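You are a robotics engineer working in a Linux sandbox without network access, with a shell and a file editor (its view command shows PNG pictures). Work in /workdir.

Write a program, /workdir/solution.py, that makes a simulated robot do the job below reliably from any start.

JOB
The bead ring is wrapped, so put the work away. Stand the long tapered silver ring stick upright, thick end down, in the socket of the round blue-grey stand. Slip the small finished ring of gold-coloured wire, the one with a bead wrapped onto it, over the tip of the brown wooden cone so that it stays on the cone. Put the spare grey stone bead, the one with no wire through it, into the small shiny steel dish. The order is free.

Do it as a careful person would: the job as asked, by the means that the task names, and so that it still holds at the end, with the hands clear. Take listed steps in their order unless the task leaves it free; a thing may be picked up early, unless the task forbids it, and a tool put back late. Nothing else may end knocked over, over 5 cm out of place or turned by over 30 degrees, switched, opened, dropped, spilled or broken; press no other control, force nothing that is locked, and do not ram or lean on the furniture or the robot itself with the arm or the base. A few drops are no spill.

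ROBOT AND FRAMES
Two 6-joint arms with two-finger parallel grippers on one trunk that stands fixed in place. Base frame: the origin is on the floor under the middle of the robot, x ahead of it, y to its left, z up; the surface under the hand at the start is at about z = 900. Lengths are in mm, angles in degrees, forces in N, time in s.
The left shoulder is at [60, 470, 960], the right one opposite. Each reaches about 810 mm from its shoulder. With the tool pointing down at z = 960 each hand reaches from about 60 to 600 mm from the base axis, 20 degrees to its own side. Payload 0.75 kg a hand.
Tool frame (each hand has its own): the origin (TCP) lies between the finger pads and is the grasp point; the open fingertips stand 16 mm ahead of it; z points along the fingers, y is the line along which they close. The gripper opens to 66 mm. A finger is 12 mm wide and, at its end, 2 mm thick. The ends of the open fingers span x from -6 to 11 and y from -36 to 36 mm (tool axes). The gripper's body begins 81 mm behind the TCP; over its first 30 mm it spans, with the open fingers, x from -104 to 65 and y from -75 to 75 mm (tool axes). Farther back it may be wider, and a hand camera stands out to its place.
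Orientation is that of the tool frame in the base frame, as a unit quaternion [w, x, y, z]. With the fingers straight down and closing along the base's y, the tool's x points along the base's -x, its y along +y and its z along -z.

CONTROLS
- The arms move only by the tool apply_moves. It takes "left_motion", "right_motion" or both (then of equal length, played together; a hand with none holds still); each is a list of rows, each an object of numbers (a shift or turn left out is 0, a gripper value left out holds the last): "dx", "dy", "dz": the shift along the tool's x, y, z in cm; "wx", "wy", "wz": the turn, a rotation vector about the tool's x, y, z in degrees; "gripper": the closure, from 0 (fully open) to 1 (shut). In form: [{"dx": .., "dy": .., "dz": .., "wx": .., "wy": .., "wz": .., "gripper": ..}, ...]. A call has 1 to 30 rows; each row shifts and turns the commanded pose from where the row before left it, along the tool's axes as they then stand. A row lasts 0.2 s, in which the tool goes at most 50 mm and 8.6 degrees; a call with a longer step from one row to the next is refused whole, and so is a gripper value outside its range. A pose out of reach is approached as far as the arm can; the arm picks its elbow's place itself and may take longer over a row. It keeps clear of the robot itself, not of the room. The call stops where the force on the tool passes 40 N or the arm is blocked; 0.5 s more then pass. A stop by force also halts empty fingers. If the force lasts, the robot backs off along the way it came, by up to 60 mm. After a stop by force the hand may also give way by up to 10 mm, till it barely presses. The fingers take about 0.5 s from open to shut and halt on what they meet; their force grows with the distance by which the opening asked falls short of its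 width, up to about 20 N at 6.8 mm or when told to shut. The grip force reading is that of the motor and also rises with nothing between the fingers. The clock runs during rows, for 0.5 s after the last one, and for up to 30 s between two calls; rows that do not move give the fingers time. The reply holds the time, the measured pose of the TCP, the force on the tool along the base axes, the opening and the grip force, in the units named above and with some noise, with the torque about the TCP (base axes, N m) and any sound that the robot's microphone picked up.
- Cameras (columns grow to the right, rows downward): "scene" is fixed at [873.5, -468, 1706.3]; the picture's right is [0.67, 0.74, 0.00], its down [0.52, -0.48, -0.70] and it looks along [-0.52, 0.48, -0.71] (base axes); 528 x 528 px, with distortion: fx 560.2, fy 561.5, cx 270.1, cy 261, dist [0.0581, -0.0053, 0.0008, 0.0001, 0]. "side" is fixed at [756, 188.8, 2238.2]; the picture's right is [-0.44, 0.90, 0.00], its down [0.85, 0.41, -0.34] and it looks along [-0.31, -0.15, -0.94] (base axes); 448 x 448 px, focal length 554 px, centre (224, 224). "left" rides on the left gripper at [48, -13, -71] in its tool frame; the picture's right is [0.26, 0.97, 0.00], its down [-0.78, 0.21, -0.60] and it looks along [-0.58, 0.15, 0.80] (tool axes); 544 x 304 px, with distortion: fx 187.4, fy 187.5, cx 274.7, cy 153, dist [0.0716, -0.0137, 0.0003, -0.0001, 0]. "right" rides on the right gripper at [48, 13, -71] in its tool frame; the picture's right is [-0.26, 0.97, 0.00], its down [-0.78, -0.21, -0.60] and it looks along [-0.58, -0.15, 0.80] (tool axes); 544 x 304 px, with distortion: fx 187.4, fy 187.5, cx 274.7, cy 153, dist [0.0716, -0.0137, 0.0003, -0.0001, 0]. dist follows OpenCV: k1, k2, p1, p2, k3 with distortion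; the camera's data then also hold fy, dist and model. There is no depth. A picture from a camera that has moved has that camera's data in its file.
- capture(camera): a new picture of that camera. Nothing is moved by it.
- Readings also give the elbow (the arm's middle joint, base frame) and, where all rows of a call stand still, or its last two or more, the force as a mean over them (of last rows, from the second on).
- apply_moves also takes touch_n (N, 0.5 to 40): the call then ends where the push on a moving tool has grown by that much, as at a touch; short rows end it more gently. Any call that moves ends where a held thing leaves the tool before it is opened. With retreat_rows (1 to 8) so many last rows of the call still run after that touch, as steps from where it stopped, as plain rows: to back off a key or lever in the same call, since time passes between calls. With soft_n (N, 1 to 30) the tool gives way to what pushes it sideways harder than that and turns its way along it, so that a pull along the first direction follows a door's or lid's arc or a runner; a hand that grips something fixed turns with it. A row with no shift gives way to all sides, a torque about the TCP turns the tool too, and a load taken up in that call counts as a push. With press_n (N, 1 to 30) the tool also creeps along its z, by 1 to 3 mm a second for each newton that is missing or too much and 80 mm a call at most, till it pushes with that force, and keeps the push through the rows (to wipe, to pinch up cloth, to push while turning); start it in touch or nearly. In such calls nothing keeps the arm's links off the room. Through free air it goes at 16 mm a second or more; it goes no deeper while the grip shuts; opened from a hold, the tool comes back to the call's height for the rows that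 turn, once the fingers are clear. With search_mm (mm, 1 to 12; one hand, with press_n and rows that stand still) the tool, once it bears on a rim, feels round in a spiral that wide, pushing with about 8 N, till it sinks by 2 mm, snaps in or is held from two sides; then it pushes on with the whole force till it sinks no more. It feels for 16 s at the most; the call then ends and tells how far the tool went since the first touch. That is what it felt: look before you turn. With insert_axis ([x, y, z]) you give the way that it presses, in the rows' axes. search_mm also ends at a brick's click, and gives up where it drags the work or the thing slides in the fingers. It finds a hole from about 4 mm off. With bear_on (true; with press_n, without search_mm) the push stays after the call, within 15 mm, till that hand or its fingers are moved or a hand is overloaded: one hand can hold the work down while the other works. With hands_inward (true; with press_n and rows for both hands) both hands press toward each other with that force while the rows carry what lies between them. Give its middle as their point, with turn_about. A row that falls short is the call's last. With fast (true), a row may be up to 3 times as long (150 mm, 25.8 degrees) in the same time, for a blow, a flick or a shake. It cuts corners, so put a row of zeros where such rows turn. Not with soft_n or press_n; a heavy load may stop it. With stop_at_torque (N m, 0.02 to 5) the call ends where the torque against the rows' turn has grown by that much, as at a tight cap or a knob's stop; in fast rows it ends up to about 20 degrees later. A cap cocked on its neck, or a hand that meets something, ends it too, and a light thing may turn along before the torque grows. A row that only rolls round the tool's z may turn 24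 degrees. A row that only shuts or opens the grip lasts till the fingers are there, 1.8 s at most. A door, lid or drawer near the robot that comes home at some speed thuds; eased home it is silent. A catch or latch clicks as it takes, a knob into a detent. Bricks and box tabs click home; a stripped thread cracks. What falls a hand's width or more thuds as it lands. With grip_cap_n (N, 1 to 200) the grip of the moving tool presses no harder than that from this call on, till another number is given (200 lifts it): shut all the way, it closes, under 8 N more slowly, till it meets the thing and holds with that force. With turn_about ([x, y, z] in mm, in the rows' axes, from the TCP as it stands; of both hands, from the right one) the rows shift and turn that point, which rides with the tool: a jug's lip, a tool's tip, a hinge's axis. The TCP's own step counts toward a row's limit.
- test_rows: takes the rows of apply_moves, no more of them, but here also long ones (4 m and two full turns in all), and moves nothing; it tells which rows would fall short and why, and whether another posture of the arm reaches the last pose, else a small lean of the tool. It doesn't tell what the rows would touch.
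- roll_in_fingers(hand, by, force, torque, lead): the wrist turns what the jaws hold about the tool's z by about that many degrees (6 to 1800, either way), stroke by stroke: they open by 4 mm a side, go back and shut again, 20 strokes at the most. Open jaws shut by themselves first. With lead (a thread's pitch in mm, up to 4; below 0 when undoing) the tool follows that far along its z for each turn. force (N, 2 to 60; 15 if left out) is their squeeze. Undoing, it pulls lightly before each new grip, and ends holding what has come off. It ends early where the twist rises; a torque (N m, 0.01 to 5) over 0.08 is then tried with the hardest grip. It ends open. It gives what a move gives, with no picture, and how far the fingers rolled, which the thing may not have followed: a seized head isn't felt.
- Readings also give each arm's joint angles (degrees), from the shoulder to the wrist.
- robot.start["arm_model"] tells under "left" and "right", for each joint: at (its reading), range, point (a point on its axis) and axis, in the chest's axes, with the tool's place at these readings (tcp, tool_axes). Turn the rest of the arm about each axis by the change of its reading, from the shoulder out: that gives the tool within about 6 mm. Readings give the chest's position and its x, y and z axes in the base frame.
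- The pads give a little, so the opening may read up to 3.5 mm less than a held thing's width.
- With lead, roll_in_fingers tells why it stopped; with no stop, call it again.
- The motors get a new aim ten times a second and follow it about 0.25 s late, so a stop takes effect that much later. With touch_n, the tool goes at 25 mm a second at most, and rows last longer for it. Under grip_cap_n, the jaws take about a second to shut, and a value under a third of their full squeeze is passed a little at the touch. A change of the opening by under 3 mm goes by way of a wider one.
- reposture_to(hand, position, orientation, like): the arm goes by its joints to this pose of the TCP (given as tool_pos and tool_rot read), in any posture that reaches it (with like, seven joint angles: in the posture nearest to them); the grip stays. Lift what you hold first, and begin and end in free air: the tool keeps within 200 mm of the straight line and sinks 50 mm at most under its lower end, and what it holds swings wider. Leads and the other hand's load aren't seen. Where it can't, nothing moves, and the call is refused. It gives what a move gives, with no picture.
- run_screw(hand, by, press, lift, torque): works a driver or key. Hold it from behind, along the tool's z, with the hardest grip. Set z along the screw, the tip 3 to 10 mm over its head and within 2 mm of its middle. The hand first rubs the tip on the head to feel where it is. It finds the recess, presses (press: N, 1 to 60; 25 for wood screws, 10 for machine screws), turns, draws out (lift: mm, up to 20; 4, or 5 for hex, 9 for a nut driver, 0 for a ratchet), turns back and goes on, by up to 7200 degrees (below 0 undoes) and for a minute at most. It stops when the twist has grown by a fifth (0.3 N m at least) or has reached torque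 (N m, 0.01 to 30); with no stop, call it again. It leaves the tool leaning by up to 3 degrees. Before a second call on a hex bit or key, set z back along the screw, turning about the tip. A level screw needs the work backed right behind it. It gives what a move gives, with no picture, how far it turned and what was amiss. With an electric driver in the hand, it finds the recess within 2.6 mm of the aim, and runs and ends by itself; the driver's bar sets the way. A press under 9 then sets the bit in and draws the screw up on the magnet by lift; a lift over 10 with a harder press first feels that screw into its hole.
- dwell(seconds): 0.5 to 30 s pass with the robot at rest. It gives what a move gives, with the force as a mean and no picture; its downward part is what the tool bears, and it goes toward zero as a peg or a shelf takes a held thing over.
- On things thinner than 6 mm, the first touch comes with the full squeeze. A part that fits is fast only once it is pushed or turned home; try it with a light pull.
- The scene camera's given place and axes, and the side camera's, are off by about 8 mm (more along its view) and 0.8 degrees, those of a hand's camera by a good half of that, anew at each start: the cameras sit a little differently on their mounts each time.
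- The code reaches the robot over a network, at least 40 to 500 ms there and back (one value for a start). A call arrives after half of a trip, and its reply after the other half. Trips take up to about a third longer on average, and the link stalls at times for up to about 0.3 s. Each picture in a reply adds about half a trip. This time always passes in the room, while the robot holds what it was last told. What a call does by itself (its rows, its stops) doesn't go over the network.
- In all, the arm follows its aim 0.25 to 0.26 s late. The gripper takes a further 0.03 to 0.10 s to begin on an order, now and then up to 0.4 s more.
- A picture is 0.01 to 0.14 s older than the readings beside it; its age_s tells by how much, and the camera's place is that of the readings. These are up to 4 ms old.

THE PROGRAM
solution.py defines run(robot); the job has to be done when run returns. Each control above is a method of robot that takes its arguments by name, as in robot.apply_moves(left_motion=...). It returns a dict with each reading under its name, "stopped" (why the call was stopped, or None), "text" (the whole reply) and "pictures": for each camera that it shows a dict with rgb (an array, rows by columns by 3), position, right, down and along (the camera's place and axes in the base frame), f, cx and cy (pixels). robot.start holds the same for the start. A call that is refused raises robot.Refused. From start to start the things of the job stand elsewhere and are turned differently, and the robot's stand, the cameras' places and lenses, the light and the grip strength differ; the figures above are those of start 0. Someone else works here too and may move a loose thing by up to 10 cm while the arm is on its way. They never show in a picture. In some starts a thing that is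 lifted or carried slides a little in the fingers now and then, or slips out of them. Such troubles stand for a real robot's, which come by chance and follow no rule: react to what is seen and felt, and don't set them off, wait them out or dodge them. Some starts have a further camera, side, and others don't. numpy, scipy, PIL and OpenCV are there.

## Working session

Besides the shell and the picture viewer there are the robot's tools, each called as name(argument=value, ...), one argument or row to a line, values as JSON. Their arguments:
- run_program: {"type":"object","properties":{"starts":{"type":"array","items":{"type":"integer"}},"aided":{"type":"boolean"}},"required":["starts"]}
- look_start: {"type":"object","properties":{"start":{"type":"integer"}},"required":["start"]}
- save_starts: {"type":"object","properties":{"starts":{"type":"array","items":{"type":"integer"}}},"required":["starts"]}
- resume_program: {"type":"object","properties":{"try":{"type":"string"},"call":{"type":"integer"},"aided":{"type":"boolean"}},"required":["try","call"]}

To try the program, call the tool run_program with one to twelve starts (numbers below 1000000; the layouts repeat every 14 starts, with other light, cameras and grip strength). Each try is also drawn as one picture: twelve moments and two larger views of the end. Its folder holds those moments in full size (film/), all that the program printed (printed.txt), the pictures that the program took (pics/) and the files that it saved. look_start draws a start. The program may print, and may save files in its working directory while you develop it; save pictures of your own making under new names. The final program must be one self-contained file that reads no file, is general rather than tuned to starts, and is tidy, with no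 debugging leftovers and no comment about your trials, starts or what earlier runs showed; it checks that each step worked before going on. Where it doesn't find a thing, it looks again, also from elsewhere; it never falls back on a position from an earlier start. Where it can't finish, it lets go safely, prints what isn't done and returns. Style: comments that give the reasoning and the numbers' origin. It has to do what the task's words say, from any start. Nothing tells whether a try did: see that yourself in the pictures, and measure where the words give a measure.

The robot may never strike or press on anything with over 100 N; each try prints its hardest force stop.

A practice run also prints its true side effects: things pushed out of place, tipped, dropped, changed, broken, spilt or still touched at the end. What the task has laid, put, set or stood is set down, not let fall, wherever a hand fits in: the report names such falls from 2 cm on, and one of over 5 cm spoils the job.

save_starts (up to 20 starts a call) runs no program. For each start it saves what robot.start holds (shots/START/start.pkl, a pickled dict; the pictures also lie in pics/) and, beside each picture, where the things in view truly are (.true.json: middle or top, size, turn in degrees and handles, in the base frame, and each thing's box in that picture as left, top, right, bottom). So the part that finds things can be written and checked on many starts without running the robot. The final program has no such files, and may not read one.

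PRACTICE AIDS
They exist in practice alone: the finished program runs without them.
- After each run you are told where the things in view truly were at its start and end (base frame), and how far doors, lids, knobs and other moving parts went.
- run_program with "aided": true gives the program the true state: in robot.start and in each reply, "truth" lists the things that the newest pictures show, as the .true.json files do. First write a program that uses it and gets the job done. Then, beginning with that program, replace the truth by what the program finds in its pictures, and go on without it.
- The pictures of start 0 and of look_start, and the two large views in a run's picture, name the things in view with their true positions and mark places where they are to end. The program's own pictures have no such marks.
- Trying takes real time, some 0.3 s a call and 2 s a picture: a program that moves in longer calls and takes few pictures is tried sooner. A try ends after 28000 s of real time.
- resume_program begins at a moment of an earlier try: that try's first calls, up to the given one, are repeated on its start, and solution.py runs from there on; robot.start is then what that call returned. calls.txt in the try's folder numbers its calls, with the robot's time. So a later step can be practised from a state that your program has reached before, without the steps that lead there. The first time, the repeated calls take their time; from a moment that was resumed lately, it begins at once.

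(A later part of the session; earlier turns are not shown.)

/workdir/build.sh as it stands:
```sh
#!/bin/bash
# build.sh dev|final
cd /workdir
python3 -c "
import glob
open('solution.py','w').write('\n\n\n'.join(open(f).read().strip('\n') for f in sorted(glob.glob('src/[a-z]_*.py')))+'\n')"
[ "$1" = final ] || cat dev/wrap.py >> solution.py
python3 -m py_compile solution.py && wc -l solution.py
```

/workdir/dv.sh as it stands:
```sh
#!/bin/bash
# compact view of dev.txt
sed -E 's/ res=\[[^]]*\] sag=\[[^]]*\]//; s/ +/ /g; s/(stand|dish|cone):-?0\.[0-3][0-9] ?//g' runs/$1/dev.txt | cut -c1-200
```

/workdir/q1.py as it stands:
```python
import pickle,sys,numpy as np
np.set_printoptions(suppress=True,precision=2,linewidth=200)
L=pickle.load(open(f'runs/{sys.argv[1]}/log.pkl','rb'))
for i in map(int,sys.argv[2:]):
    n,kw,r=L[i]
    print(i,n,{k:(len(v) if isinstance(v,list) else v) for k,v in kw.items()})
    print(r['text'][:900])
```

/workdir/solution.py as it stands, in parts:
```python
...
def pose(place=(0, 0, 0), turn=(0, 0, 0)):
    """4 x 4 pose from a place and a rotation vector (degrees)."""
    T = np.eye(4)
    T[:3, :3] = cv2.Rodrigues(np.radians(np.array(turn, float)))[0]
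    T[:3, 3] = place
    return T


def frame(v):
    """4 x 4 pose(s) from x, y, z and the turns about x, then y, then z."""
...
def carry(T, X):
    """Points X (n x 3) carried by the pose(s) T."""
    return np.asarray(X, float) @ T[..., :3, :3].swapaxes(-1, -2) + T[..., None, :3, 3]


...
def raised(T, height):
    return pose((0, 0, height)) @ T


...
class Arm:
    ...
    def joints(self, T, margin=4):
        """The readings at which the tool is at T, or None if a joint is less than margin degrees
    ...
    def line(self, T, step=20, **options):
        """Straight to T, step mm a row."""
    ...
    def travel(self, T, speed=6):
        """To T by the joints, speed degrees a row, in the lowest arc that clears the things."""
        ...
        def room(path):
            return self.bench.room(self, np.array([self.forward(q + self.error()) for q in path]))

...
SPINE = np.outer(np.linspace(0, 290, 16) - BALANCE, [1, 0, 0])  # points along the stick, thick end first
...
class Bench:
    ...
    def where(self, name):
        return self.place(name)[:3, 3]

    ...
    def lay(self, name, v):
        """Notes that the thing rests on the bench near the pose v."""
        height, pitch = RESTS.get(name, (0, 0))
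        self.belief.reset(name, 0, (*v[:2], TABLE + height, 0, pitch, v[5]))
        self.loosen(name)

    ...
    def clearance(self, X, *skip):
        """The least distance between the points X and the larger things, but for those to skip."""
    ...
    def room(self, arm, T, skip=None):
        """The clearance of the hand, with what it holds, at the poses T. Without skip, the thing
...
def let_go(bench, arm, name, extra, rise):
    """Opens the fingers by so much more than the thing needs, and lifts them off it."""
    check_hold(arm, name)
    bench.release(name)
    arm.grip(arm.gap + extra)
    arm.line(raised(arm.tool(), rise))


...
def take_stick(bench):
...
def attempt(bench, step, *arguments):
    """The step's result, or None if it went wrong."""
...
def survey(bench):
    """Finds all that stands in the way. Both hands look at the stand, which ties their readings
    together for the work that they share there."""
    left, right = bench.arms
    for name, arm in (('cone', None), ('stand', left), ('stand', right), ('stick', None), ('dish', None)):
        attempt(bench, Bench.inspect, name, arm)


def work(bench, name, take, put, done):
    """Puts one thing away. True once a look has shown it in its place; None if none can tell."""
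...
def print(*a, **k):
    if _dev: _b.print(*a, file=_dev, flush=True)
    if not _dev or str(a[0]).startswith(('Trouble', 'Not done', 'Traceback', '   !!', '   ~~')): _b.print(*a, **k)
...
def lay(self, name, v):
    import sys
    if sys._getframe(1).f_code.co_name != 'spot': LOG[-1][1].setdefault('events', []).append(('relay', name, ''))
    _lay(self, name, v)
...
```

run_program(
  starts=[67,68,69,70,71,72,73,74,75,76,77,78],
  aided=true,
)

```text
start 67: the program ran to its end; ended at 351 s after 120 calls; force stops 0; side effects: none; picture: runs/025_start67/film.png
truly, at the start (base frame, mm): stone bead middle [374.0, -233.0, 903.0], turned -137.0 degrees; weighing dish middle [305.0, -228.0, 915.0], turned -8.0 degrees; wrapped bead ring middle [262.0, 201.0, 904.0], turned 58.0 degrees; ring cone middle [481.0, 54.0, 939.0], turned 80.0 degrees; ring stick middle [645.0, -111.0, 910.0], turned -90.0 degrees; ring stick stand socket top [360.0, 30.0, 912.0], turned -90.0 degrees; ring stick stand middle [360.0, 30.0, 930.0], turned -90.0 degrees
truly, at the end (base frame, mm): stone bead middle [306.0, -227.0, 907.0], turned -112.0 degrees; weighing dish middle [305.0, -228.0, 915.0], turned -8.0 degrees; wrapped bead ring middle [475.0, 151.0, 942.0], turned 148.0 degrees; ring cone middle [478.0, 150.0, 939.0], turned 78.0 degrees; ring stick middle [360.0, 30.0, 1057.0], turned -39.0 degrees; ring stick stand socket top [360.0, 30.0, 912.0], turned -90.0 degrees; steel bench block middle [630.0, 450.0, 909.0], turned -82.0 degrees; rawhide mallet middle [563.0, 641.0, 919.0], turned 86.0 degrees; wire tail middle [454.0, 134.0, 937.0], turned 147.0 degrees; measuring drawer middle [456.0, -645.0, 767.0], slid to 0.0 (shut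 0.0, open 340.0)
truly, parts that move: measuring drawer slides from 0 (shut) to 340 (open) mm: 0 at the start, 0 to 0 on the way, 0 at the end; wire nippers handle turns from 20 (shut) to 0 (open) degrees: 20 at the start, 20 to 20 on the way, 20 at the end; rings drawer slides from 0 (shut) to 340 (open) mm: 0 at the start, 0 to 0 on the way, 0 at the end

start 68: the program ran to its end; ended at 296 s after 114 calls; force stops 0; side effects: none; picture: runs/025_start68/film.png
truly, at the start (base frame, mm): stone bead middle [372.0, -311.0, 903.0], turned 133.0 degrees; weighing dish middle [458.0, -371.0, 915.0], turned -45.0 degrees; wrapped bead ring middle [300.0, 126.0, 904.0], turned 131.0 degrees; ring cone middle [423.0, 220.0, 939.0], turned -25.0 degrees; ring stick middle [645.0, -161.0, 910.0], turned -90.0 degrees; ring stick stand socket top [360.0, -20.0, 912.0], turned -90.0 degrees; ring stick stand middle [360.0, -20.0, 930.0], turned -90.0 degrees; rawhide mallet middle [563.0, 591.0, 919.0], turned 86.0 degrees; steel bench block middle [630.0, 400.0, 909.0], turned -82.0 degrees; green ring box lid middle [720.0, 540.0, 932.0], turned to -0.0 degrees (shut 0.0, open 95.0); ring box middle [720.0, 540.0, 912.0], turned -90.0 degrees
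truly, at the end (base frame, mm): weighing dish middle [458.0, -371.0, 915.0], turned -45.0 degrees; wrapped bead ring middle [420.0, 221.0, 942.0], turned 147.0 degrees; ring cone middle [423.0, 220.0, 939.0], turned -25.0 degrees; ring stick middle [360.0, -20.0, 1057.0], turned -41.0 degrees; ring stick stand socket top [360.0, -20.0, 912.0], turned -90.0 degrees; rawhide mallet middle [563.0, 591.0, 919.0], turned 86.0 degrees; steel bench block middle [630.0, 400.0, 909.0], turned -82.0 degrees
truly, parts that move: green ring box lid turns from 0 (shut) to 95 (open) degrees: -0 at the start, -0 to -0 on the way, -0 at the end; chain-nose pliers handle turns from 34 (shut) to 0 (open) degrees: 34 at the start, 34 to 34 on the way, 34 at the end; wire nippers handle turns from 20 (shut) to 0 (open) degrees: 20 at the start, 20 to 20 on the way, 20 at the end

start 69: the program ran to its end; ended at 329 s after 123 calls; force stops 0; side effects: none; picture: runs/025_start69/film.png
truly, at the start (base frame, mm): stone bead middle [285.0, -99.0, 903.0], turned -45.0 degrees; weighing dish middle [329.0, -239.0, 915.0], turned 71.0 degrees; wrapped bead ring middle [282.0, 14.0, 904.0], turned -162.0 degrees; ring cone middle [416.0, 153.0, 939.0], turned -112.0 degrees; ring stick middle [645.0, -111.0, 910.0], turned -90.0 degrees; ring stick stand socket top [360.0, 30.0, 912.0], turned -90.0 degrees; wire tail middle [281.0, -13.0, 903.0], turned -161.0 degrees; ring stick stand middle [360.0, 30.0, 930.0], turned -90.0 degrees
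truly, at the end (base frame, mm): stone bead middle [328.0, -239.0, 907.0], turned 41.0 degrees; weighing dish middle [329.0, -239.0, 915.0], turned 71.0 degrees; wrapped bead ring middle [451.0, 212.0, 942.0], turned 146.0 degrees; ring cone middle [454.0, 210.0, 939.0], turned -118.0 degrees; ring stick middle [360.0, 30.0, 1057.0], turned -39.0 degrees; ring stick stand socket top [360.0, 30.0, 912.0], turned -90.0 degrees; wire tail middle [429.0, 196.0, 938.0], turned 145.0 degrees; measuring drawer middle [456.0, -645.0, 767.0], slid to 0.0 (shut 0.0, open 340.0)
truly, parts that move: measuring drawer slides from 0 (shut) to 340 (open) mm: 0 at the start, 0 to 0 on the way, 0 at the end; wire nippers handle turns from 20 (shut) to 0 (open) degrees: 20 at the start, 20 to 20 on the way, 20 at the end

start 70: the program ran to its end; ended at 347 s after 122 calls; force stops 0; side effects: none; picture: runs/025_start70/film.png
truly, at the start (base frame, mm): stone bead middle [255.0, -116.0, 903.0], turned -6.0 degrees; weighing dish middle [457.0, -153.0, 915.0], turned 130.0 degrees; wrapped bead ring middle [317.0, 301.0, 904.0], turned 0.0 degrees; ring cone middle [420.0, 323.0, 939.0], turned -112.0 degrees; ring stick middle [645.0, 39.0, 910.0], turned -90.0 degrees; ring stick stand socket top [360.0, 180.0, 912.0], turned -90.0 degrees; ring stick stand middle [360.0, 180.0, 930.0], turned -90.0 degrees
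truly, at the end (base frame, mm): stone bead middle [457.0, -155.0, 907.0], turned 38.0 degrees; weighing dish middle [457.0, -153.0, 915.0], turned 130.0 degrees; wrapped bead ring middle [416.0, 324.0, 943.0], turned 167.0 degrees; ring cone middle [420.0, 323.0, 939.0], turned -112.0 degrees; ring stick middle [360.0, 180.0, 1057.0], turned -141.0 degrees; ring stick stand socket top [360.0, 180.0, 912.0], turned -90.0 degrees; ring stick stand middle [360.0, 180.0, 930.0], turned -90.0 degrees
truly, parts that move: measuring drawer slides from 0 (shut) to 340 (open) mm: 0 at the start, 0 to 0 on the way, 0 at the end; chain-nose pliers handle turns from 34 (shut) to 0 (open) degrees: 34 at the start, 34 to 34 on the way, 34 at the end; wire nippers handle turns from 20 (shut) to 0 (open) degrees: 20 at the start, 20 to 20 on the way, 20 at the end

start 71: the program ran to its end; ended at 333 s after 119 calls; force stops 0; side effects: none; picture: runs/025_start71/film.png
truly, at the start (base frame, mm): stone bead middle [285.0, -406.0, 903.0], turned -43.0 degrees; weighing dish middle [469.0, -376.0, 915.0], turned -32.0 degrees; wrapped bead ring middle [369.0, 69.0, 904.0], turned -59.0 degrees; ring cone middle [436.0, 23.0, 939.0], turned -106.0 degrees; ring stick middle [645.0, -211.0, 910.0], turned -90.0 degrees; ring stick stand socket top [360.0, -70.0, 912.0], turned -90.0 degrees; rawhide mallet middle [563.0, 541.0, 919.0], turned 86.0 degrees; ring stick stand middle [360.0, -70.0, 930.0], turned -90.0 degrees; steel bench block middle [630.0, 350.0, 909.0], turned -82.0 degrees; green ring box lid middle [720.0, 490.0, 932.0], turned to -0.0 degrees (shut 0.0, open 95.0); ring box middle [720.0, 490.0, 912.0], turned -90.0 degrees
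truly, at the end (base frame, mm): stone bead middle [471.0, -374.0, 907.0], turned 14.0 degrees; weighing dish middle [469.0, -376.0, 915.0], turned -32.0 degrees; wrapped bead ring middle [438.0, 20.0, 942.0], turned -51.0 degrees; ring cone middle [435.0, 23.0, 939.0], turned -106.0 degrees; ring stick middle [360.0, -70.0, 1057.0], turned -45.0 degrees; ring stick stand socket top [360.0, -70.0, 912.0], turned -90.0 degrees; rawhide mallet middle [563.0, 541.0, 919.0], turned 86.0 degrees; steel bench block middle [630.0, 350.0, 909.0], turned -82.0 degrees
truly, parts that move: green ring box lid turns from 0 (shut) to 95 (open) degrees: -0 at the start, -0 to -0 on the way, -0 at the end; chain-nose pliers handle turns from 34 (shut) to 0 (open) degrees: 34 at the start, 34 to 34 on the way, 34 at the end; wire nippers handle turns from 20 (shut) to 0 (open) degrees: 20 at the start, 20 to 20 on the way, 20 at the end

start 72: the program ran to its end; ended at 318 s after 124 calls; force stops 0; side effects: none; picture: runs/025_start72/film.png
truly, at the start (base frame, mm): stone bead middle [466.0, -262.0, 903.0], turned 144.0 degrees; weighing dish middle [417.0, -363.0, 915.0], turned 9.0 degrees; wrapped bead ring middle [304.0, 69.0, 904.0], turned 20.0 degrees; ring cone middle [471.0, 121.0, 939.0], turned 177.0 degrees; ring stick middle [645.0, -161.0, 910.0], turned -90.0 degrees; ring stick stand socket top [360.0, -20.0, 912.0], turned -90.0 degrees; ring stick stand middle [360.0, -20.0, 930.0], turned -90.0 degrees
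truly, at the end (base frame, mm): stone bead middle [417.0, -363.0, 907.0], turned -164.0 degrees; weighing dish middle [417.0, -363.0, 915.0], turned 9.0 degrees; wrapped bead ring middle [468.0, 123.0, 942.0], turned 138.0 degrees; ring cone middle [471.0, 121.0, 939.0], turned 177.0 degrees; ring stick middle [360.0, -20.0, 1057.0], turned -42.0 degrees; ring stick stand socket top [360.0, -20.0, 912.0], turned -90.0 degrees; rawhide mallet middle [563.0, 591.0, 919.0], turned 86.0 degrees; steel bench block middle [630.0, 400.0, 909.0], turned -82.0 degrees
truly, parts that move: wire nippers handle turns from 20 (shut) to 0 (open) degrees: 20 at the start, 20 to 20 on the way, 20 at the end

start 73: the program ran to its end; ended at 327 s after 116 calls; force stops 0; side effects: none; picture: runs/025_start73/film.png
truly, at the start (base frame, mm): stone bead middle [388.0, -265.0, 903.0], turned 177.0 degrees; weighing dish middle [457.0, -388.0, 915.0], turned -176.0 degrees; wrapped bead ring middle [273.0, 142.0, 904.0], turned 138.0 degrees; ring cone middle [438.0, 170.0, 939.0], turned -166.0 degrees; ring stick middle [645.0, -211.0, 910.0], turned -90.0 degrees; ring stick stand socket top [360.0, -70.0, 912.0], turned -90.0 degrees; ring stick stand middle [360.0, -70.0, 930.0], turned -90.0 degrees; rawhide mallet middle [563.0, 541.0, 919.0], turned 86.0 degrees; steel bench block middle [630.0, 350.0, 909.0], turned -82.0 degrees; rings drawer middle [458.0, 445.0, 767.0], slid to 0.0 (shut 0.0, open 340.0); green ring box lid middle [720.0, 490.0, 932.0], turned to -0.0 degrees (shut 0.0, open 95.0); ring box middle [720.0, 490.0, 912.0], turned -90.0 degrees
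truly, at the end (base frame, mm): stone bead middle [456.0, -388.0, 907.0], turned -170.0 degrees; weighing dish middle [457.0, -388.0, 915.0], turned -176.0 degrees; wrapped bead ring middle [411.0, 81.0, 942.0], turned 126.0 degrees; ring cone middle [414.0, 79.0, 939.0], turned -167.0 degrees; ring stick middle [360.0, -70.0, 1057.0], turned -31.0 degrees; ring stick stand socket top [360.0, -70.0, 912.0], turned -90.0 degrees; rawhide mallet middle [563.0, 541.0, 919.0], turned 86.0 degrees; rings drawer middle [458.0, 445.0, 767.0], slid to 0.0 (shut 0.0, open 340.0); steel bench block middle [630.0, 350.0, 909.0], turned -82.0 degrees
truly, parts that move: rings drawer slides from 0 (shut) to 340 (open) mm: 0 at the start, 0 to 0 on the way, 0 at the end; green ring box lid turns from 0 (shut) to 95 (open) degrees: -0 at the start, -0 to -0 on the way, -0 at the end; chain-nose pliers handle turns from 34 (shut) to 0 (open) degrees: 34 at the start, 34 to 34 on the way, 34 at the end; wire nippers handle turns from 20 (shut) to 0 (open) degrees: 20 at the start, 20 to 20 on the way, 20 at the end

start 74: the program ran to its end; ended at 342 s after 125 calls; force stops 0; side effects: none; picture: runs/025_start74/film.png
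truly, at the start (base frame, mm): stone bead middle [428.0, -210.0, 903.0], turned 123.0 degrees; weighing dish middle [300.0, -263.0, 915.0], turned -173.0 degrees; wrapped bead ring middle [369.0, 254.0, 904.0], turned -116.0 degrees; ring cone middle [438.0, 187.0, 939.0], turned 106.0 degrees; ring stick middle [645.0, -111.0, 910.0], turned -90.0 degrees; ring stick stand socket top [360.0, 30.0, 912.0], turned -90.0 degrees; ring stick stand middle [360.0, 30.0, 930.0], turned -90.0 degrees
truly, at the end (base frame, mm): stone bead middle [299.0, -261.0, 907.0], turned -141.0 degrees; weighing dish middle [300.0, -263.0, 915.0], turned -173.0 degrees; wrapped bead ring middle [435.0, 189.0, 942.0], turned 139.0 degrees; ring cone middle [438.0, 187.0, 939.0], turned 106.0 degrees; ring stick middle [360.0, 30.0, 1057.0], turned -38.0 degrees; ring stick stand socket top [360.0, 30.0, 912.0], turned -90.0 degrees; wire tail middle [412.0, 176.0, 937.0], turned 137.0 degrees; steel bench block middle [630.0, 450.0, 909.0], turned -82.0 degrees; measuring drawer middle [456.0, -645.0, 767.0], slid to 0.0 (shut 0.0, open 340.0)
truly, parts that move: rings drawer slides from 0 (shut) to 340 (open) mm: 0 at the start, 0 to 0 on the way, 0 at the end; wire nippers handle turns from 20 (shut) to 0 (open) degrees: 20 at the start, 20 to 20 on the way, 20 at the end; green ring box lid turns from 0 (shut) to 95 (open) degrees: -0 at the start, -0 to -0 on the way, -0 at the end; measuring drawer slides from 0 (shut) to 340 (open) mm: 0 at the start, 0 to 0 on the way, 0 at the end

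start 75: the program ran to its end; ended at 335 s after 112 calls; force stops 0; side effects: none; picture: runs/025_start75/film.png
truly, at the start (base frame, mm): stone bead middle [304.0, -139.0, 903.0], turned -79.0 degrees; weighing dish middle [347.0, -366.0, 915.0], turned 91.0 degrees; wrapped bead ring middle [301.0, 119.0, 904.0], turned 74.0 degrees; ring cone middle [424.0, 191.0, 939.0], turned 7.0 degrees; ring stick middle [645.0, -161.0, 910.0], turned -90.0 degrees; ring stick stand socket top [360.0, -20.0, 912.0], turned -90.0 degrees; ring stick stand middle [360.0, -20.0, 930.0], turned -90.0 degrees
truly, at the end (base frame, mm): stone bead middle [347.0, -366.0, 907.0], turned 21.0 degrees; weighing dish middle [347.0, -366.0, 915.0], turned 91.0 degrees; wrapped bead ring middle [421.0, 193.0, 942.0], turned 149.0 degrees; ring cone middle [424.0, 191.0, 939.0], turned 7.0 degrees; ring stick middle [360.0, -19.0, 1057.0], turned -41.0 degrees; ring stick stand socket top [360.0, -20.0, 912.0], turned -90.0 degrees; rawhide mallet middle [563.0, 591.0, 919.0], turned 86.0 degrees; steel bench block middle [630.0, 400.0, 909.0], turned -82.0 degrees
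truly, parts that move: rings drawer slides from 0 (shut) to 340 (open) mm: 0 at the start, 0 to 0 on the way, 0 at the end; wire nippers handle turns from 20 (shut) to 0 (open) degrees: 20 at the start, 20 to 20 on the way, 20 at the end

start 76: the program ran to its end; ended at 323 s after 119 calls; force stops 0; side effects: none; picture: runs/025_start76/film.png
truly, at the start (base frame, mm): stone bead middle [382.0, -163.0, 903.0], turned 133.0 degrees; weighing dish middle [473.0, -393.0, 915.0], turned -168.0 degrees; wrapped bead ring middle [386.0, 133.0, 904.0], turned -111.0 degrees; ring cone middle [481.0, -12.0, 939.0], turned -1.0 degrees; ring stick middle [645.0, -161.0, 910.0], turned -90.0 degrees; ring stick stand socket top [360.0, -20.0, 912.0], turned -90.0 degrees; ring stick stand middle [360.0, -20.0, 930.0], turned -90.0 degrees; rawhide mallet middle [563.0, 591.0, 919.0], turned 86.0 degrees; steel bench block middle [630.0, 400.0, 909.0], turned -82.0 degrees
truly, at the end (base frame, mm): stone bead middle [474.0, -391.0, 907.0], turned -171.0 degrees; weighing dish middle [473.0, -393.0, 915.0], turned -168.0 degrees; wrapped bead ring middle [480.0, -11.0, 944.0], turned 131.0 degrees; ring cone middle [483.0, -14.0, 939.0], turned -1.0 degrees; ring stick middle [360.0, -20.0, 1057.0], turned -41.0 degrees; ring stick stand socket top [360.0, -20.0, 912.0], turned -90.0 degrees; rawhide mallet middle [563.0, 591.0, 919.0], turned 86.0 degrees; steel bench block middle [630.0, 400.0, 909.0], turned -82.0 degrees
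truly, parts that move: chain-nose pliers handle turns from 34 (shut) to 0 (open) degrees: 34 at the start, 34 to 34 on the way, 34 at the end; wire nippers handle turns from 20 (shut) to 0 (open) degrees: 20 at the start, 20 to 20 on the way, 20 at the end

start 77: the program ran to its end; ended at 308 s after 114 calls; force stops 0; side effects: none; picture: runs/025_start77/film.png
truly, at the start (base frame, mm): stone bead middle [441.0, -371.0, 903.0], turned 132.0 degrees; weighing dish middle [315.0, -342.0, 915.0], turned 16.0 degrees; wrapped bead ring middle [315.0, 105.0, 904.0], turned -99.0 degrees; ring cone middle [437.0, 197.0, 939.0], turned 20.0 degrees; ring stick middle [645.0, -161.0, 910.0], turned -90.0 degrees; ring stick stand socket top [360.0, -20.0, 912.0], turned -90.0 degrees; ring stick stand middle [360.0, -20.0, 930.0], turned -90.0 degrees; rawhide mallet middle [563.0, 591.0, 919.0], turned 86.0 degrees; wire tail middle [339.0, 92.0, 903.0], turned -97.0 degrees; steel bench block middle [630.0, 400.0, 909.0], turned -82.0 degrees
truly, at the end (base frame, mm): stone bead middle [316.0, -341.0, 907.0], turned -148.0 degrees; weighing dish middle [315.0, -342.0, 915.0], turned 16.0 degrees; wrapped bead ring middle [435.0, 199.0, 942.0], turned 134.0 degrees; ring cone middle [437.0, 197.0, 939.0], turned 20.0 degrees; ring stick middle [360.0, -20.0, 1057.0], turned -42.0 degrees; ring stick stand socket top [360.0, -20.0, 912.0], turned -90.0 degrees; steel bench block middle [630.0, 400.0, 909.0], turned -82.0 degrees
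truly, parts that move: wire nippers handle turns from 20 (shut) to 0 (open) degrees: 20 at the start, 20 to 20 on the way, 20 at the end; chain-nose pliers handle turns from 34 (shut) to 0 (open) degrees: 34 at the start, 34 to 34 on the way, 34 at the end

start 78: the program ran to its end; ended at 307 s after 116 calls; force stops 0; side effects: none; picture: runs/025_start78/film.png
truly, at the start (base frame, mm): stone bead middle [270.0, -311.0, 903.0], turned -52.0 degrees; weighing dish middle [427.0, -350.0, 915.0], turned 38.0 degrees; wrapped bead ring middle [268.0, 71.0, 904.0], turned -129.0 degrees; ring cone middle [470.0, 54.0, 939.0], turned -41.0 degrees; ring stick middle [645.0, -211.0, 910.0], turned -90.0 degrees; ring stick stand socket top [360.0, -70.0, 912.0], turned -90.0 degrees; ring stick stand middle [360.0, -70.0, 930.0], turned -90.0 degrees; rawhide mallet middle [563.0, 541.0, 919.0], turned 86.0 degrees; steel bench block middle [630.0, 350.0, 909.0], turned -82.0 degrees
truly, at the end (base frame, mm): weighing dish middle [427.0, -350.0, 915.0], turned 38.0 degrees; wrapped bead ring middle [468.0, 56.0, 943.0], turned 134.0 degrees; ring cone middle [470.0, 54.0, 939.0], turned -41.0 degrees; ring stick middle [360.0, -70.0, 1057.0], turned -44.0 degrees; ring stick stand socket top [360.0, -70.0, 912.0], turned -90.0 degrees; rawhide mallet middle [563.0, 541.0, 919.0], turned 86.0 degrees; steel bench block middle [630.0, 350.0, 909.0], turned -82.0 degrees
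truly, parts that move: wire nippers handle turns from 20 (shut) to 0 (open) degrees: 20 at the start, 20 to 20 on the way, 20 at the end
```

```bash
cd /workdir && cat > dev/oddstick.py <<'E'


# ================= practice only: lay the stick somewhere odd, then do the stick job
def _run(robot):
    bench = Bench(robot)
    survey(bench)
    rng = np.random.default_rng(int(robot.start['pictures']['scene']['rgb'].sum()) % 100000)
    take_stick(bench)
    arm = bench.holder['stick']
    def moved(x, y, turn):
        return pose((x, y, 0), (0, 0, turn)) @ pose(arm.taken[:3, 3] * (-1, -1, 0)) @ arm.taken
    S = bench.where('stand')
    for _ in range(3000):
        c = (rng.uniform(260, 520), S[1] + rng.uniform(-260, 260), rng.uniform(-180, 180))
        P = carry(moved(*c) @ frame(bench.belief['stick']), SPINE)
        if P[:, 0].min() > 200 and 13 < bench.clearance(P, 'stick') < 60 and all(arm.joints(raised(moved(*c), h), 8) is not None for h in (0, 110)) and bench.room(arm, np.array([raised(moved(*c), h) for h in (0, 30, 60)]), 'stick') > 4: break
    T = moved(*c); print('Trouble-info', np.round(c), P[[0, -1], :2].round().tolist())
    arm.line(raised(arm.taken, 110)); arm.travel(raised(T, 110), speed=4); arm.line(raised(T, 20)); arm.line(T, step=4, free=False)
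    let_go(bench, arm, 'stick', 20, 60)
    bench.lay('stick', (*S[:2], 0, 0, 0, 0)); survey(bench)
    if not work(bench, 'stick', take_stick, put_stick, stick_stands): print('Not done')
    for arm in bench.arms:
        attempt(bench, Bench.park, arm)
E
./build.sh dev; cat dev/oddstick.py >> solution.py
```

```text
1605 solution.py
```

run_program(
  starts=[70,71,72,73,74,75,76,80],
  aided=true,
)

```text
start 70: the program ran to its end; ended at 336 s after 110 calls; force stops 0; side effects: none; picture: runs/026_start70/film.png
truly, at the start (base frame, mm): stone bead middle [255.0, -116.0, 903.0], turned -6.0 degrees; weighing dish middle [457.0, -153.0, 915.0], turned 130.0 degrees; wrapped bead ring middle [317.0, 301.0, 904.0], turned 0.0 degrees; ring cone middle [420.0, 323.0, 939.0], turned -112.0 degrees; ring stick middle [645.0, 39.0, 910.0], turned -90.0 degrees; ring stick stand socket top [360.0, 180.0, 912.0], turned -90.0 degrees; ring stick stand middle [360.0, 180.0, 930.0], turned -90.0 degrees
truly, at the end (base frame, mm): stone bead middle [255.0, -116.0, 903.0], turned -6.0 degrees; weighing dish middle [457.0, -153.0, 915.0], turned 130.0 degrees; wrapped bead ring middle [317.0, 301.0, 904.0], turned 0.0 degrees; ring cone middle [420.0, 323.0, 939.0], turned -112.0 degrees; ring stick middle [360.0, 180.0, 1057.0], turned -142.0 degrees; ring stick stand socket top [360.0, 180.0, 912.0], turned -90.0 degrees; ring stick stand middle [360.0, 180.0, 930.0], turned -90.0 degrees; steel bench block middle [630.0, 600.0, 909.0], turned -82.0 degrees
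truly, parts that move: wire nippers handle turns from 20 (shut) to 0 (open) degrees: 20 at the start, 20 to 20 on the way, 20 at the end; measuring drawer slides from 0 (shut) to 340 (open) mm: 0 at the start, 0 to 0 on the way, 0 at the end; green ring box lid turns from 0 (shut) to 95 (open) degrees: -0 at the start, -0 to -0 on the way, -0 at the end
Trouble-info [514. 428.  12.] [[403.0, 404.0], [686.0, 464.0]]
Trouble: the left arm stopped: out of reach

start 71: the program ran to its end; ended at 325 s after 104 calls; force stops 0; side effects: none; picture: runs/026_start71/film.png
truly, at the start (base frame, mm): stone bead middle [285.0, -406.0, 903.0], turned -43.0 degrees; weighing dish middle [469.0, -376.0, 915.0], turned -32.0 degrees; wrapped bead ring middle [369.0, 69.0, 904.0], turned -59.0 degrees; ring cone middle [436.0, 23.0, 939.0], turned -106.0 degrees; ring stick middle [645.0, -211.0, 910.0], turned -90.0 degrees; ring stick stand socket top [360.0, -70.0, 912.0], turned -90.0 degrees; rawhide mallet middle [563.0, 541.0, 919.0], turned 86.0 degrees; ring stick stand middle [360.0, -70.0, 930.0], turned -90.0 degrees; steel bench block middle [630.0, 350.0, 909.0], turned -82.0 degrees; green ring box lid middle [720.0, 490.0, 932.0], turned to -0.0 degrees (shut 0.0, open 95.0); ring box middle [720.0, 490.0, 912.0], turned -90.0 degrees
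truly, at the end (base frame, mm): stone bead middle [285.0, -406.0, 903.0], turned -43.0 degrees; weighing dish middle [469.0, -376.0, 915.0], turned -32.0 degrees; wrapped bead ring middle [369.0, 69.0, 904.0], turned -59.0 degrees; ring cone middle [436.0, 23.0, 939.0], turned -106.0 degrees; ring stick middle [360.0, -70.0, 1057.0], turned -45.0 degrees; ring stick stand socket top [360.0, -70.0, 912.0], turned -90.0 degrees; rawhide mallet middle [563.0, 541.0, 919.0], turned 86.0 degrees; steel bench block middle [630.0, 350.0, 909.0], turned -82.0 degrees
truly, parts that move: green ring box lid turns from 0 (shut) to 95 (open) degrees: -0 at the start, -0 to -0 on the way, -0 at the end; chain-nose pliers handle turns from 34 (shut) to 0 (open) degrees: 34 at the start, 34 to 34 on the way, 34 at the end
Trouble-info [ 476. -284.  129.] [[549.0, -372.0], [363.0, -149.0]]

start 72: the program ran to its end; ended at 284 s after 100 calls; force stops 0; side effects: none; picture: runs/026_start72/film.png
truly, at the start (base frame, mm): stone bead middle [466.0, -262.0, 903.0], turned 144.0 degrees; weighing dish middle [417.0, -363.0, 915.0], turned 9.0 degrees; wrapped bead ring middle [304.0, 69.0, 904.0], turned 20.0 degrees; ring cone middle [471.0, 121.0, 939.0], turned 177.0 degrees; ring stick middle [645.0, -161.0, 910.0], turned -90.0 degrees; ring stick stand socket top [360.0, -20.0, 912.0], turned -90.0 degrees; ring stick stand middle [360.0, -20.0, 930.0], turned -90.0 degrees
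truly, at the end (base frame, mm): stone bead middle [466.0, -262.0, 903.0], turned 144.0 degrees; weighing dish middle [417.0, -363.0, 915.0], turned 9.0 degrees; wrapped bead ring middle [304.0, 69.0, 904.0], turned 20.0 degrees; ring cone middle [478.0, 49.0, 939.0], turned -178.0 degrees; ring stick middle [360.0, -20.0, 1057.0], turned -41.0 degrees; ring stick stand socket top [360.0, -20.0, 912.0], turned -90.0 degrees; rawhide mallet middle [563.0, 591.0, 919.0], turned 86.0 degrees; steel bench block middle [630.0, 400.0, 909.0], turned -82.0 degrees
truly, parts that move: wire nippers handle turns from 20 (shut) to 0 (open) degrees: 20 at the start, 20 to 20 on the way, 20 at the end
Trouble-info [ 410. -135.   55.] [[344.0, -229.0], [511.0, 8.0]]

start 73: the program ran to its end; ended at 379 s after 120 calls; force stops 0; side effects: none; picture: runs/026_start73/film.png
truly, at the start (base frame, mm): stone bead middle [388.0, -265.0, 903.0], turned 177.0 degrees; weighing dish middle [457.0, -388.0, 915.0], turned -176.0 degrees; wrapped bead ring middle [273.0, 142.0, 904.0], turned 138.0 degrees; ring cone middle [438.0, 170.0, 939.0], turned -166.0 degrees; ring stick middle [645.0, -211.0, 910.0], turned -90.0 degrees; ring stick stand socket top [360.0, -70.0, 912.0], turned -90.0 degrees; ring stick stand middle [360.0, -70.0, 930.0], turned -90.0 degrees; rawhide mallet middle [563.0, 541.0, 919.0], turned 86.0 degrees; steel bench block middle [630.0, 350.0, 909.0], turned -82.0 degrees; rings drawer middle [458.0, 445.0, 767.0], slid to 0.0 (shut 0.0, open 340.0); green ring box lid middle [720.0, 490.0, 932.0], turned to -0.0 degrees (shut 0.0, open 95.0); ring box middle [720.0, 490.0, 912.0], turned -90.0 degrees
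truly, at the end (base frame, mm): stone bead middle [390.0, -261.0, 903.0], turned 176.0 degrees; weighing dish middle [457.0, -388.0, 915.0], turned -176.0 degrees; wrapped bead ring middle [273.0, 142.0, 904.0], turned 138.0 degrees; ring cone middle [438.0, 170.0, 939.0], turned -166.0 degrees; ring stick middle [360.0, -70.0, 1057.0], turned -45.0 degrees; ring stick stand socket top [360.0, -70.0, 912.0], turned -90.0 degrees; rawhide mallet middle [563.0, 541.0, 919.0], turned 86.0 degrees; rings drawer middle [458.0, 445.0, 767.0], slid to 0.0 (shut 0.0, open 340.0); steel bench block middle [630.0, 350.0, 909.0], turned -82.0 degrees
truly, parts that move: rings drawer slides from 0 (shut) to 340 (open) mm: 0 at the start, 0 to 0 on the way, 0 at the end; green ring box lid turns from 0 (shut) to 95 (open) degrees: -0 at the start, -0 to -0 on the way, -0 at the end; measuring drawer slides from 0 (shut) to 340 (open) mm: 0 at the start, 0 to 0 on the way, 0 at the end; wire nippers handle turns from 20 (shut) to 0 (open) degrees: 20 at the start, 20 to 20 on the way, 20 at the end; chain-nose pliers handle turns from 34 (shut) to 0 (open) degrees: 34 at the start, 34 to 34 on the way, 34 at the end
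Trouble-info [ 437. -313.  148.] [[533.0, -372.0], [287.0, -220.0]]

start 74: the program ran to its end; ended at 351 s after 113 calls; force stops 0; side effects: none; picture: runs/026_start74/film.png
truly, at the start (base frame, mm): stone bead middle [428.0, -210.0, 903.0], turned 123.0 degrees; weighing dish middle [300.0, -263.0, 915.0], turned -173.0 degrees; wrapped bead ring middle [369.0, 254.0, 904.0], turned -116.0 degrees; ring cone middle [438.0, 187.0, 939.0], turned 106.0 degrees; ring stick middle [645.0, -111.0, 910.0], turned -90.0 degrees; ring stick stand socket top [360.0, 30.0, 912.0], turned -90.0 degrees; ring stick stand middle [360.0, 30.0, 930.0], turned -90.0 degrees
truly, at the end (base frame, mm): stone bead middle [428.0, -210.0, 903.0], turned 123.0 degrees; weighing dish middle [300.0, -263.0, 915.0], turned -173.0 degrees; wrapped bead ring middle [369.0, 254.0, 904.0], turned -116.0 degrees; ring cone middle [438.0, 187.0, 939.0], turned 106.0 degrees; ring stick middle [360.0, 30.0, 1057.0], turned -40.0 degrees; ring stick stand socket top [360.0, 30.0, 912.0], turned -90.0 degrees; steel bench block middle [630.0, 450.0, 909.0], turned -82.0 degrees; measuring drawer middle [456.0, -645.0, 767.0], slid to 0.0 (shut 0.0, open 340.0)
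truly, parts that move: rings drawer slides from 0 (shut) to 340 (open) mm: 0 at the start, 0 to 0 on the way, 0 at the end; wire nippers handle turns from 20 (shut) to 0 (open) degrees: 20 at the start, 20 to 20 on the way, 20 at the end; green ring box lid turns from 0 (shut) to 95 (open) degrees: -0 at the start, -0 to -0 on the way, -0 at the end; measuring drawer slides from 0 (shut) to 340 (open) mm: 0 at the start, 0 to 0 on the way, 0 at the end
Trouble-info [ 400. -148.   76.] [[373.0, -258.0], [442.0, 23.0]]

start 75: the program ran to its end; ended at 338 s after 107 calls; force stops 0; side effects: none; picture: runs/026_start75/film.png
truly, at the start (base frame, mm): stone bead middle [304.0, -139.0, 903.0], turned -79.0 degrees; weighing dish middle [347.0, -366.0, 915.0], turned 91.0 degrees; wrapped bead ring middle [301.0, 119.0, 904.0], turned 74.0 degrees; ring cone middle [424.0, 191.0, 939.0], turned 7.0 degrees; ring stick middle [645.0, -161.0, 910.0], turned -90.0 degrees; ring stick stand socket top [360.0, -20.0, 912.0], turned -90.0 degrees; ring stick stand middle [360.0, -20.0, 930.0], turned -90.0 degrees
truly, at the end (base frame, mm): stone bead middle [304.0, -139.0, 903.0], turned -79.0 degrees; weighing dish middle [347.0, -366.0, 915.0], turned 91.0 degrees; wrapped bead ring middle [301.0, 119.0, 904.0], turned 74.0 degrees; ring cone middle [366.0, 228.0, 939.0], turned 2.0 degrees; ring stick middle [360.0, -20.0, 1057.0], turned -51.0 degrees; ring stick stand socket top [360.0, -20.0, 912.0], turned -90.0 degrees; rawhide mallet middle [563.0, 591.0, 919.0], turned 86.0 degrees; steel bench block middle [630.0, 400.0, 909.0], turned -82.0 degrees
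truly, parts that move: rings drawer slides from 0 (shut) to 340 (open) mm: 0 at the start, 0 to 0 on the way, 0 at the end
Trouble-info [ 402. -174.  -35.] [[309.0, -109.0], [547.0, -275.0]]

start 76: the program ran to its end; ended at 313 s after 107 calls; force stops 0; side effects: none; picture: runs/026_start76/film.png
truly, at the start (base frame, mm): stone bead middle [382.0, -163.0, 903.0], turned 133.0 degrees; weighing dish middle [473.0, -393.0, 915.0], turned -168.0 degrees; wrapped bead ring middle [386.0, 133.0, 904.0], turned -111.0 degrees; ring cone middle [481.0, -12.0, 939.0], turned -1.0 degrees; ring stick middle [645.0, -161.0, 910.0], turned -90.0 degrees; ring stick stand socket top [360.0, -20.0, 912.0], turned -90.0 degrees; ring stick stand middle [360.0, -20.0, 930.0], turned -90.0 degrees; rawhide mallet middle [563.0, 591.0, 919.0], turned 86.0 degrees; steel bench block middle [630.0, 400.0, 909.0], turned -82.0 degrees
truly, at the end (base frame, mm): stone bead middle [372.0, -160.0, 903.0], turned 127.0 degrees; weighing dish middle [473.0, -393.0, 915.0], turned -168.0 degrees; wrapped bead ring middle [386.0, 133.0, 904.0], turned -111.0 degrees; ring cone middle [481.0, -12.0, 939.0], turned -1.0 degrees; ring stick middle [360.0, -20.0, 1057.0], turned 18.0 degrees; ring stick stand socket top [360.0, -20.0, 912.0], turned -90.0 degrees; rawhide mallet middle [563.0, 591.0, 919.0], turned 86.0 degrees; steel bench block middle [630.0, 400.0, 909.0], turned -82.0 degrees
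truly, parts that move: chain-nose pliers handle turns from 34 (shut) to 0 (open) degrees: 34 at the start, 34 to 34 on the way, 34 at the end
Trouble-info [ 436. -234.  133.] [[514.0, -316.0], [313.0, -107.0]]

start 80: the program ran to its end; ended at 330 s after 113 calls; force stops 0; side effects: none; picture: runs/026_start80/film.png
truly, at the start (base frame, mm): stone bead middle [360.0, -69.0, 903.0], turned -169.0 degrees; weighing dish middle [460.0, -332.0, 915.0], turned -102.0 degrees; wrapped bead ring middle [245.0, 267.0, 904.0], turned 84.0 degrees; ring cone middle [465.0, 120.0, 939.0], turned -98.0 degrees; ring stick middle [645.0, -61.0, 910.0], turned -90.0 degrees; ring stick stand socket top [360.0, 80.0, 912.0], turned -90.0 degrees; ring stick stand middle [360.0, 80.0, 930.0], turned -90.0 degrees
truly, at the end (base frame, mm): stone bead middle [329.0, -78.0, 903.0], turned -96.0 degrees; weighing dish middle [460.0, -332.0, 915.0], turned -102.0 degrees; wrapped bead ring middle [245.0, 267.0, 904.0], turned 84.0 degrees; ring cone middle [547.0, 147.0, 939.0], turned -105.0 degrees; ring stick middle [360.0, 80.0, 1057.0], turned 9.0 degrees; ring stick stand socket top [360.0, 80.0, 912.0], turned -90.0 degrees; steel bench block middle [630.0, 500.0, 909.0], turned -82.0 degrees; measuring drawer middle [456.0, -595.0, 767.0], slid to 0.0 (shut 0.0, open 340.0); rawhide mallet middle [563.0, 691.0, 919.0], turned 86.0 degrees
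truly, parts that move: wire nippers handle turns from 20 (shut) to 0 (open) degrees: 20 at the start, 20 to 20 on the way, 20 at the end; measuring drawer slides from 0 (shut) to 340 (open) mm: 0 at the start, 0 to 0 on the way, 0 at the end
Trouble-info [ 334. -126.  -76.] [[305.0, -16.0], [379.0, -296.0]]
```

```bash
cd /workdir && ./dv.sh 026_start70 | grep -B6 -A6 "out of reach" | cut -c1-150; n=$(./dv.sh 026_start70 | grep -B1 "out of reach" | head -1 | awk '{print $1}'); python3 q1.py 026_start70 $n | cut -c1-600 | head -12
```

```text
 73 l t=229 line<grasp to=[514. 429. 921.] err=[0.4 0.8 0.4] f=[-5. 1. -1.] gap=49.8
 74 l t=231 grasp<take_stick to=[515. 430. 922.] err=[-0.7 0.1 -0.5] f=[-2. 0. -1.] gap=49.8
 LOOK 75 l ('stick',) ok 0.5s lying_stick:0.54 [m1 d1.3 n51 r0.39]
 76 l GRIP (0, 200) gap=21.3 gf=32.8 tip=[512.1 429.9 905.8]
 77 l t=236 line<lift to=[515. 430. 972.] err=[ -0.7 0.6 -10.8] f=[ 4. 0. -5.] gap=21.3
 78 l t=244 travel<put_stick to=[ 371. 205. 1102.] err=[46.3 55.5 17.2] f=[ 2. -1. 6.] gap=21.3
Trouble: the left arm stopped: out of reach
 79 l t=245 recover<attempt to=[ 417. 261. 1120.] err=[ 0.1 -0. -0.5] f=[ 2. -1. 5.] gap=21.3
 80 l t=248 line<recover to=[ 417. 261. 1119.] err=[-0.4 -0.3 -1.3] f=[-0. -0. 1.] gap=21.3
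 81 l t=252 travel<put_stick to=[ 371. 205. 1104.] err=[ 0.3 -1.5 -5.1] f=[ 4. -0. -2.] gap=21.3
 82 r t=258 travel<watch to=[ 379. 74. 1050.] err=[ 0.6 -0.2 -4.5] f=[-0. -0. 0.] gap=65.9
 LOOK 83 r ('stand', 'stick') ok 1.3s stand:0.77 [m1 d3.0 n87 r0.37] cone:0.95 [m1 d0.6 n90 r0.31] raised_stick:0.97 [m3 d3.4 n131 r0.56]
 OFFSET [-1.85 -1.14 31.65] axis [10.19 10.6 55.38] held [ 1.95 0.09 9.95 179.76 -1.89 -179.33] stand [359.68 177.31 900.04]
78 apply_moves {'left_motion': 30}
time: 243.5
left_tool_pos: [415.0, 259.4, 1120.4]
left_tool_rot: [0.547, 0.108, 0.797, -0.232]
left_force: [2.4, -0.9, 6.1]
left_wrist_torque: [0.28, 0.3, -0.01]
left_finger_gap: 21.3
left_grip_force: 33.2
left_joint angles: [30.7, -24.0, 0.0, 129.3, -0.2, 1.8, 15.4]
left_elbow: [0.4, 504.0, 1257.4]
left hand out of reach, approached as far as the arm can: row 30 (row 30: the arm can't take that pose from this posture; short by 9.0 mm and 3.0 degrees)
right_tool_pos: [302.1, -464.4, 1150.2]
```

```bash
cd /workdir && ./build.sh dev
```

```text
1605 solution.py
```

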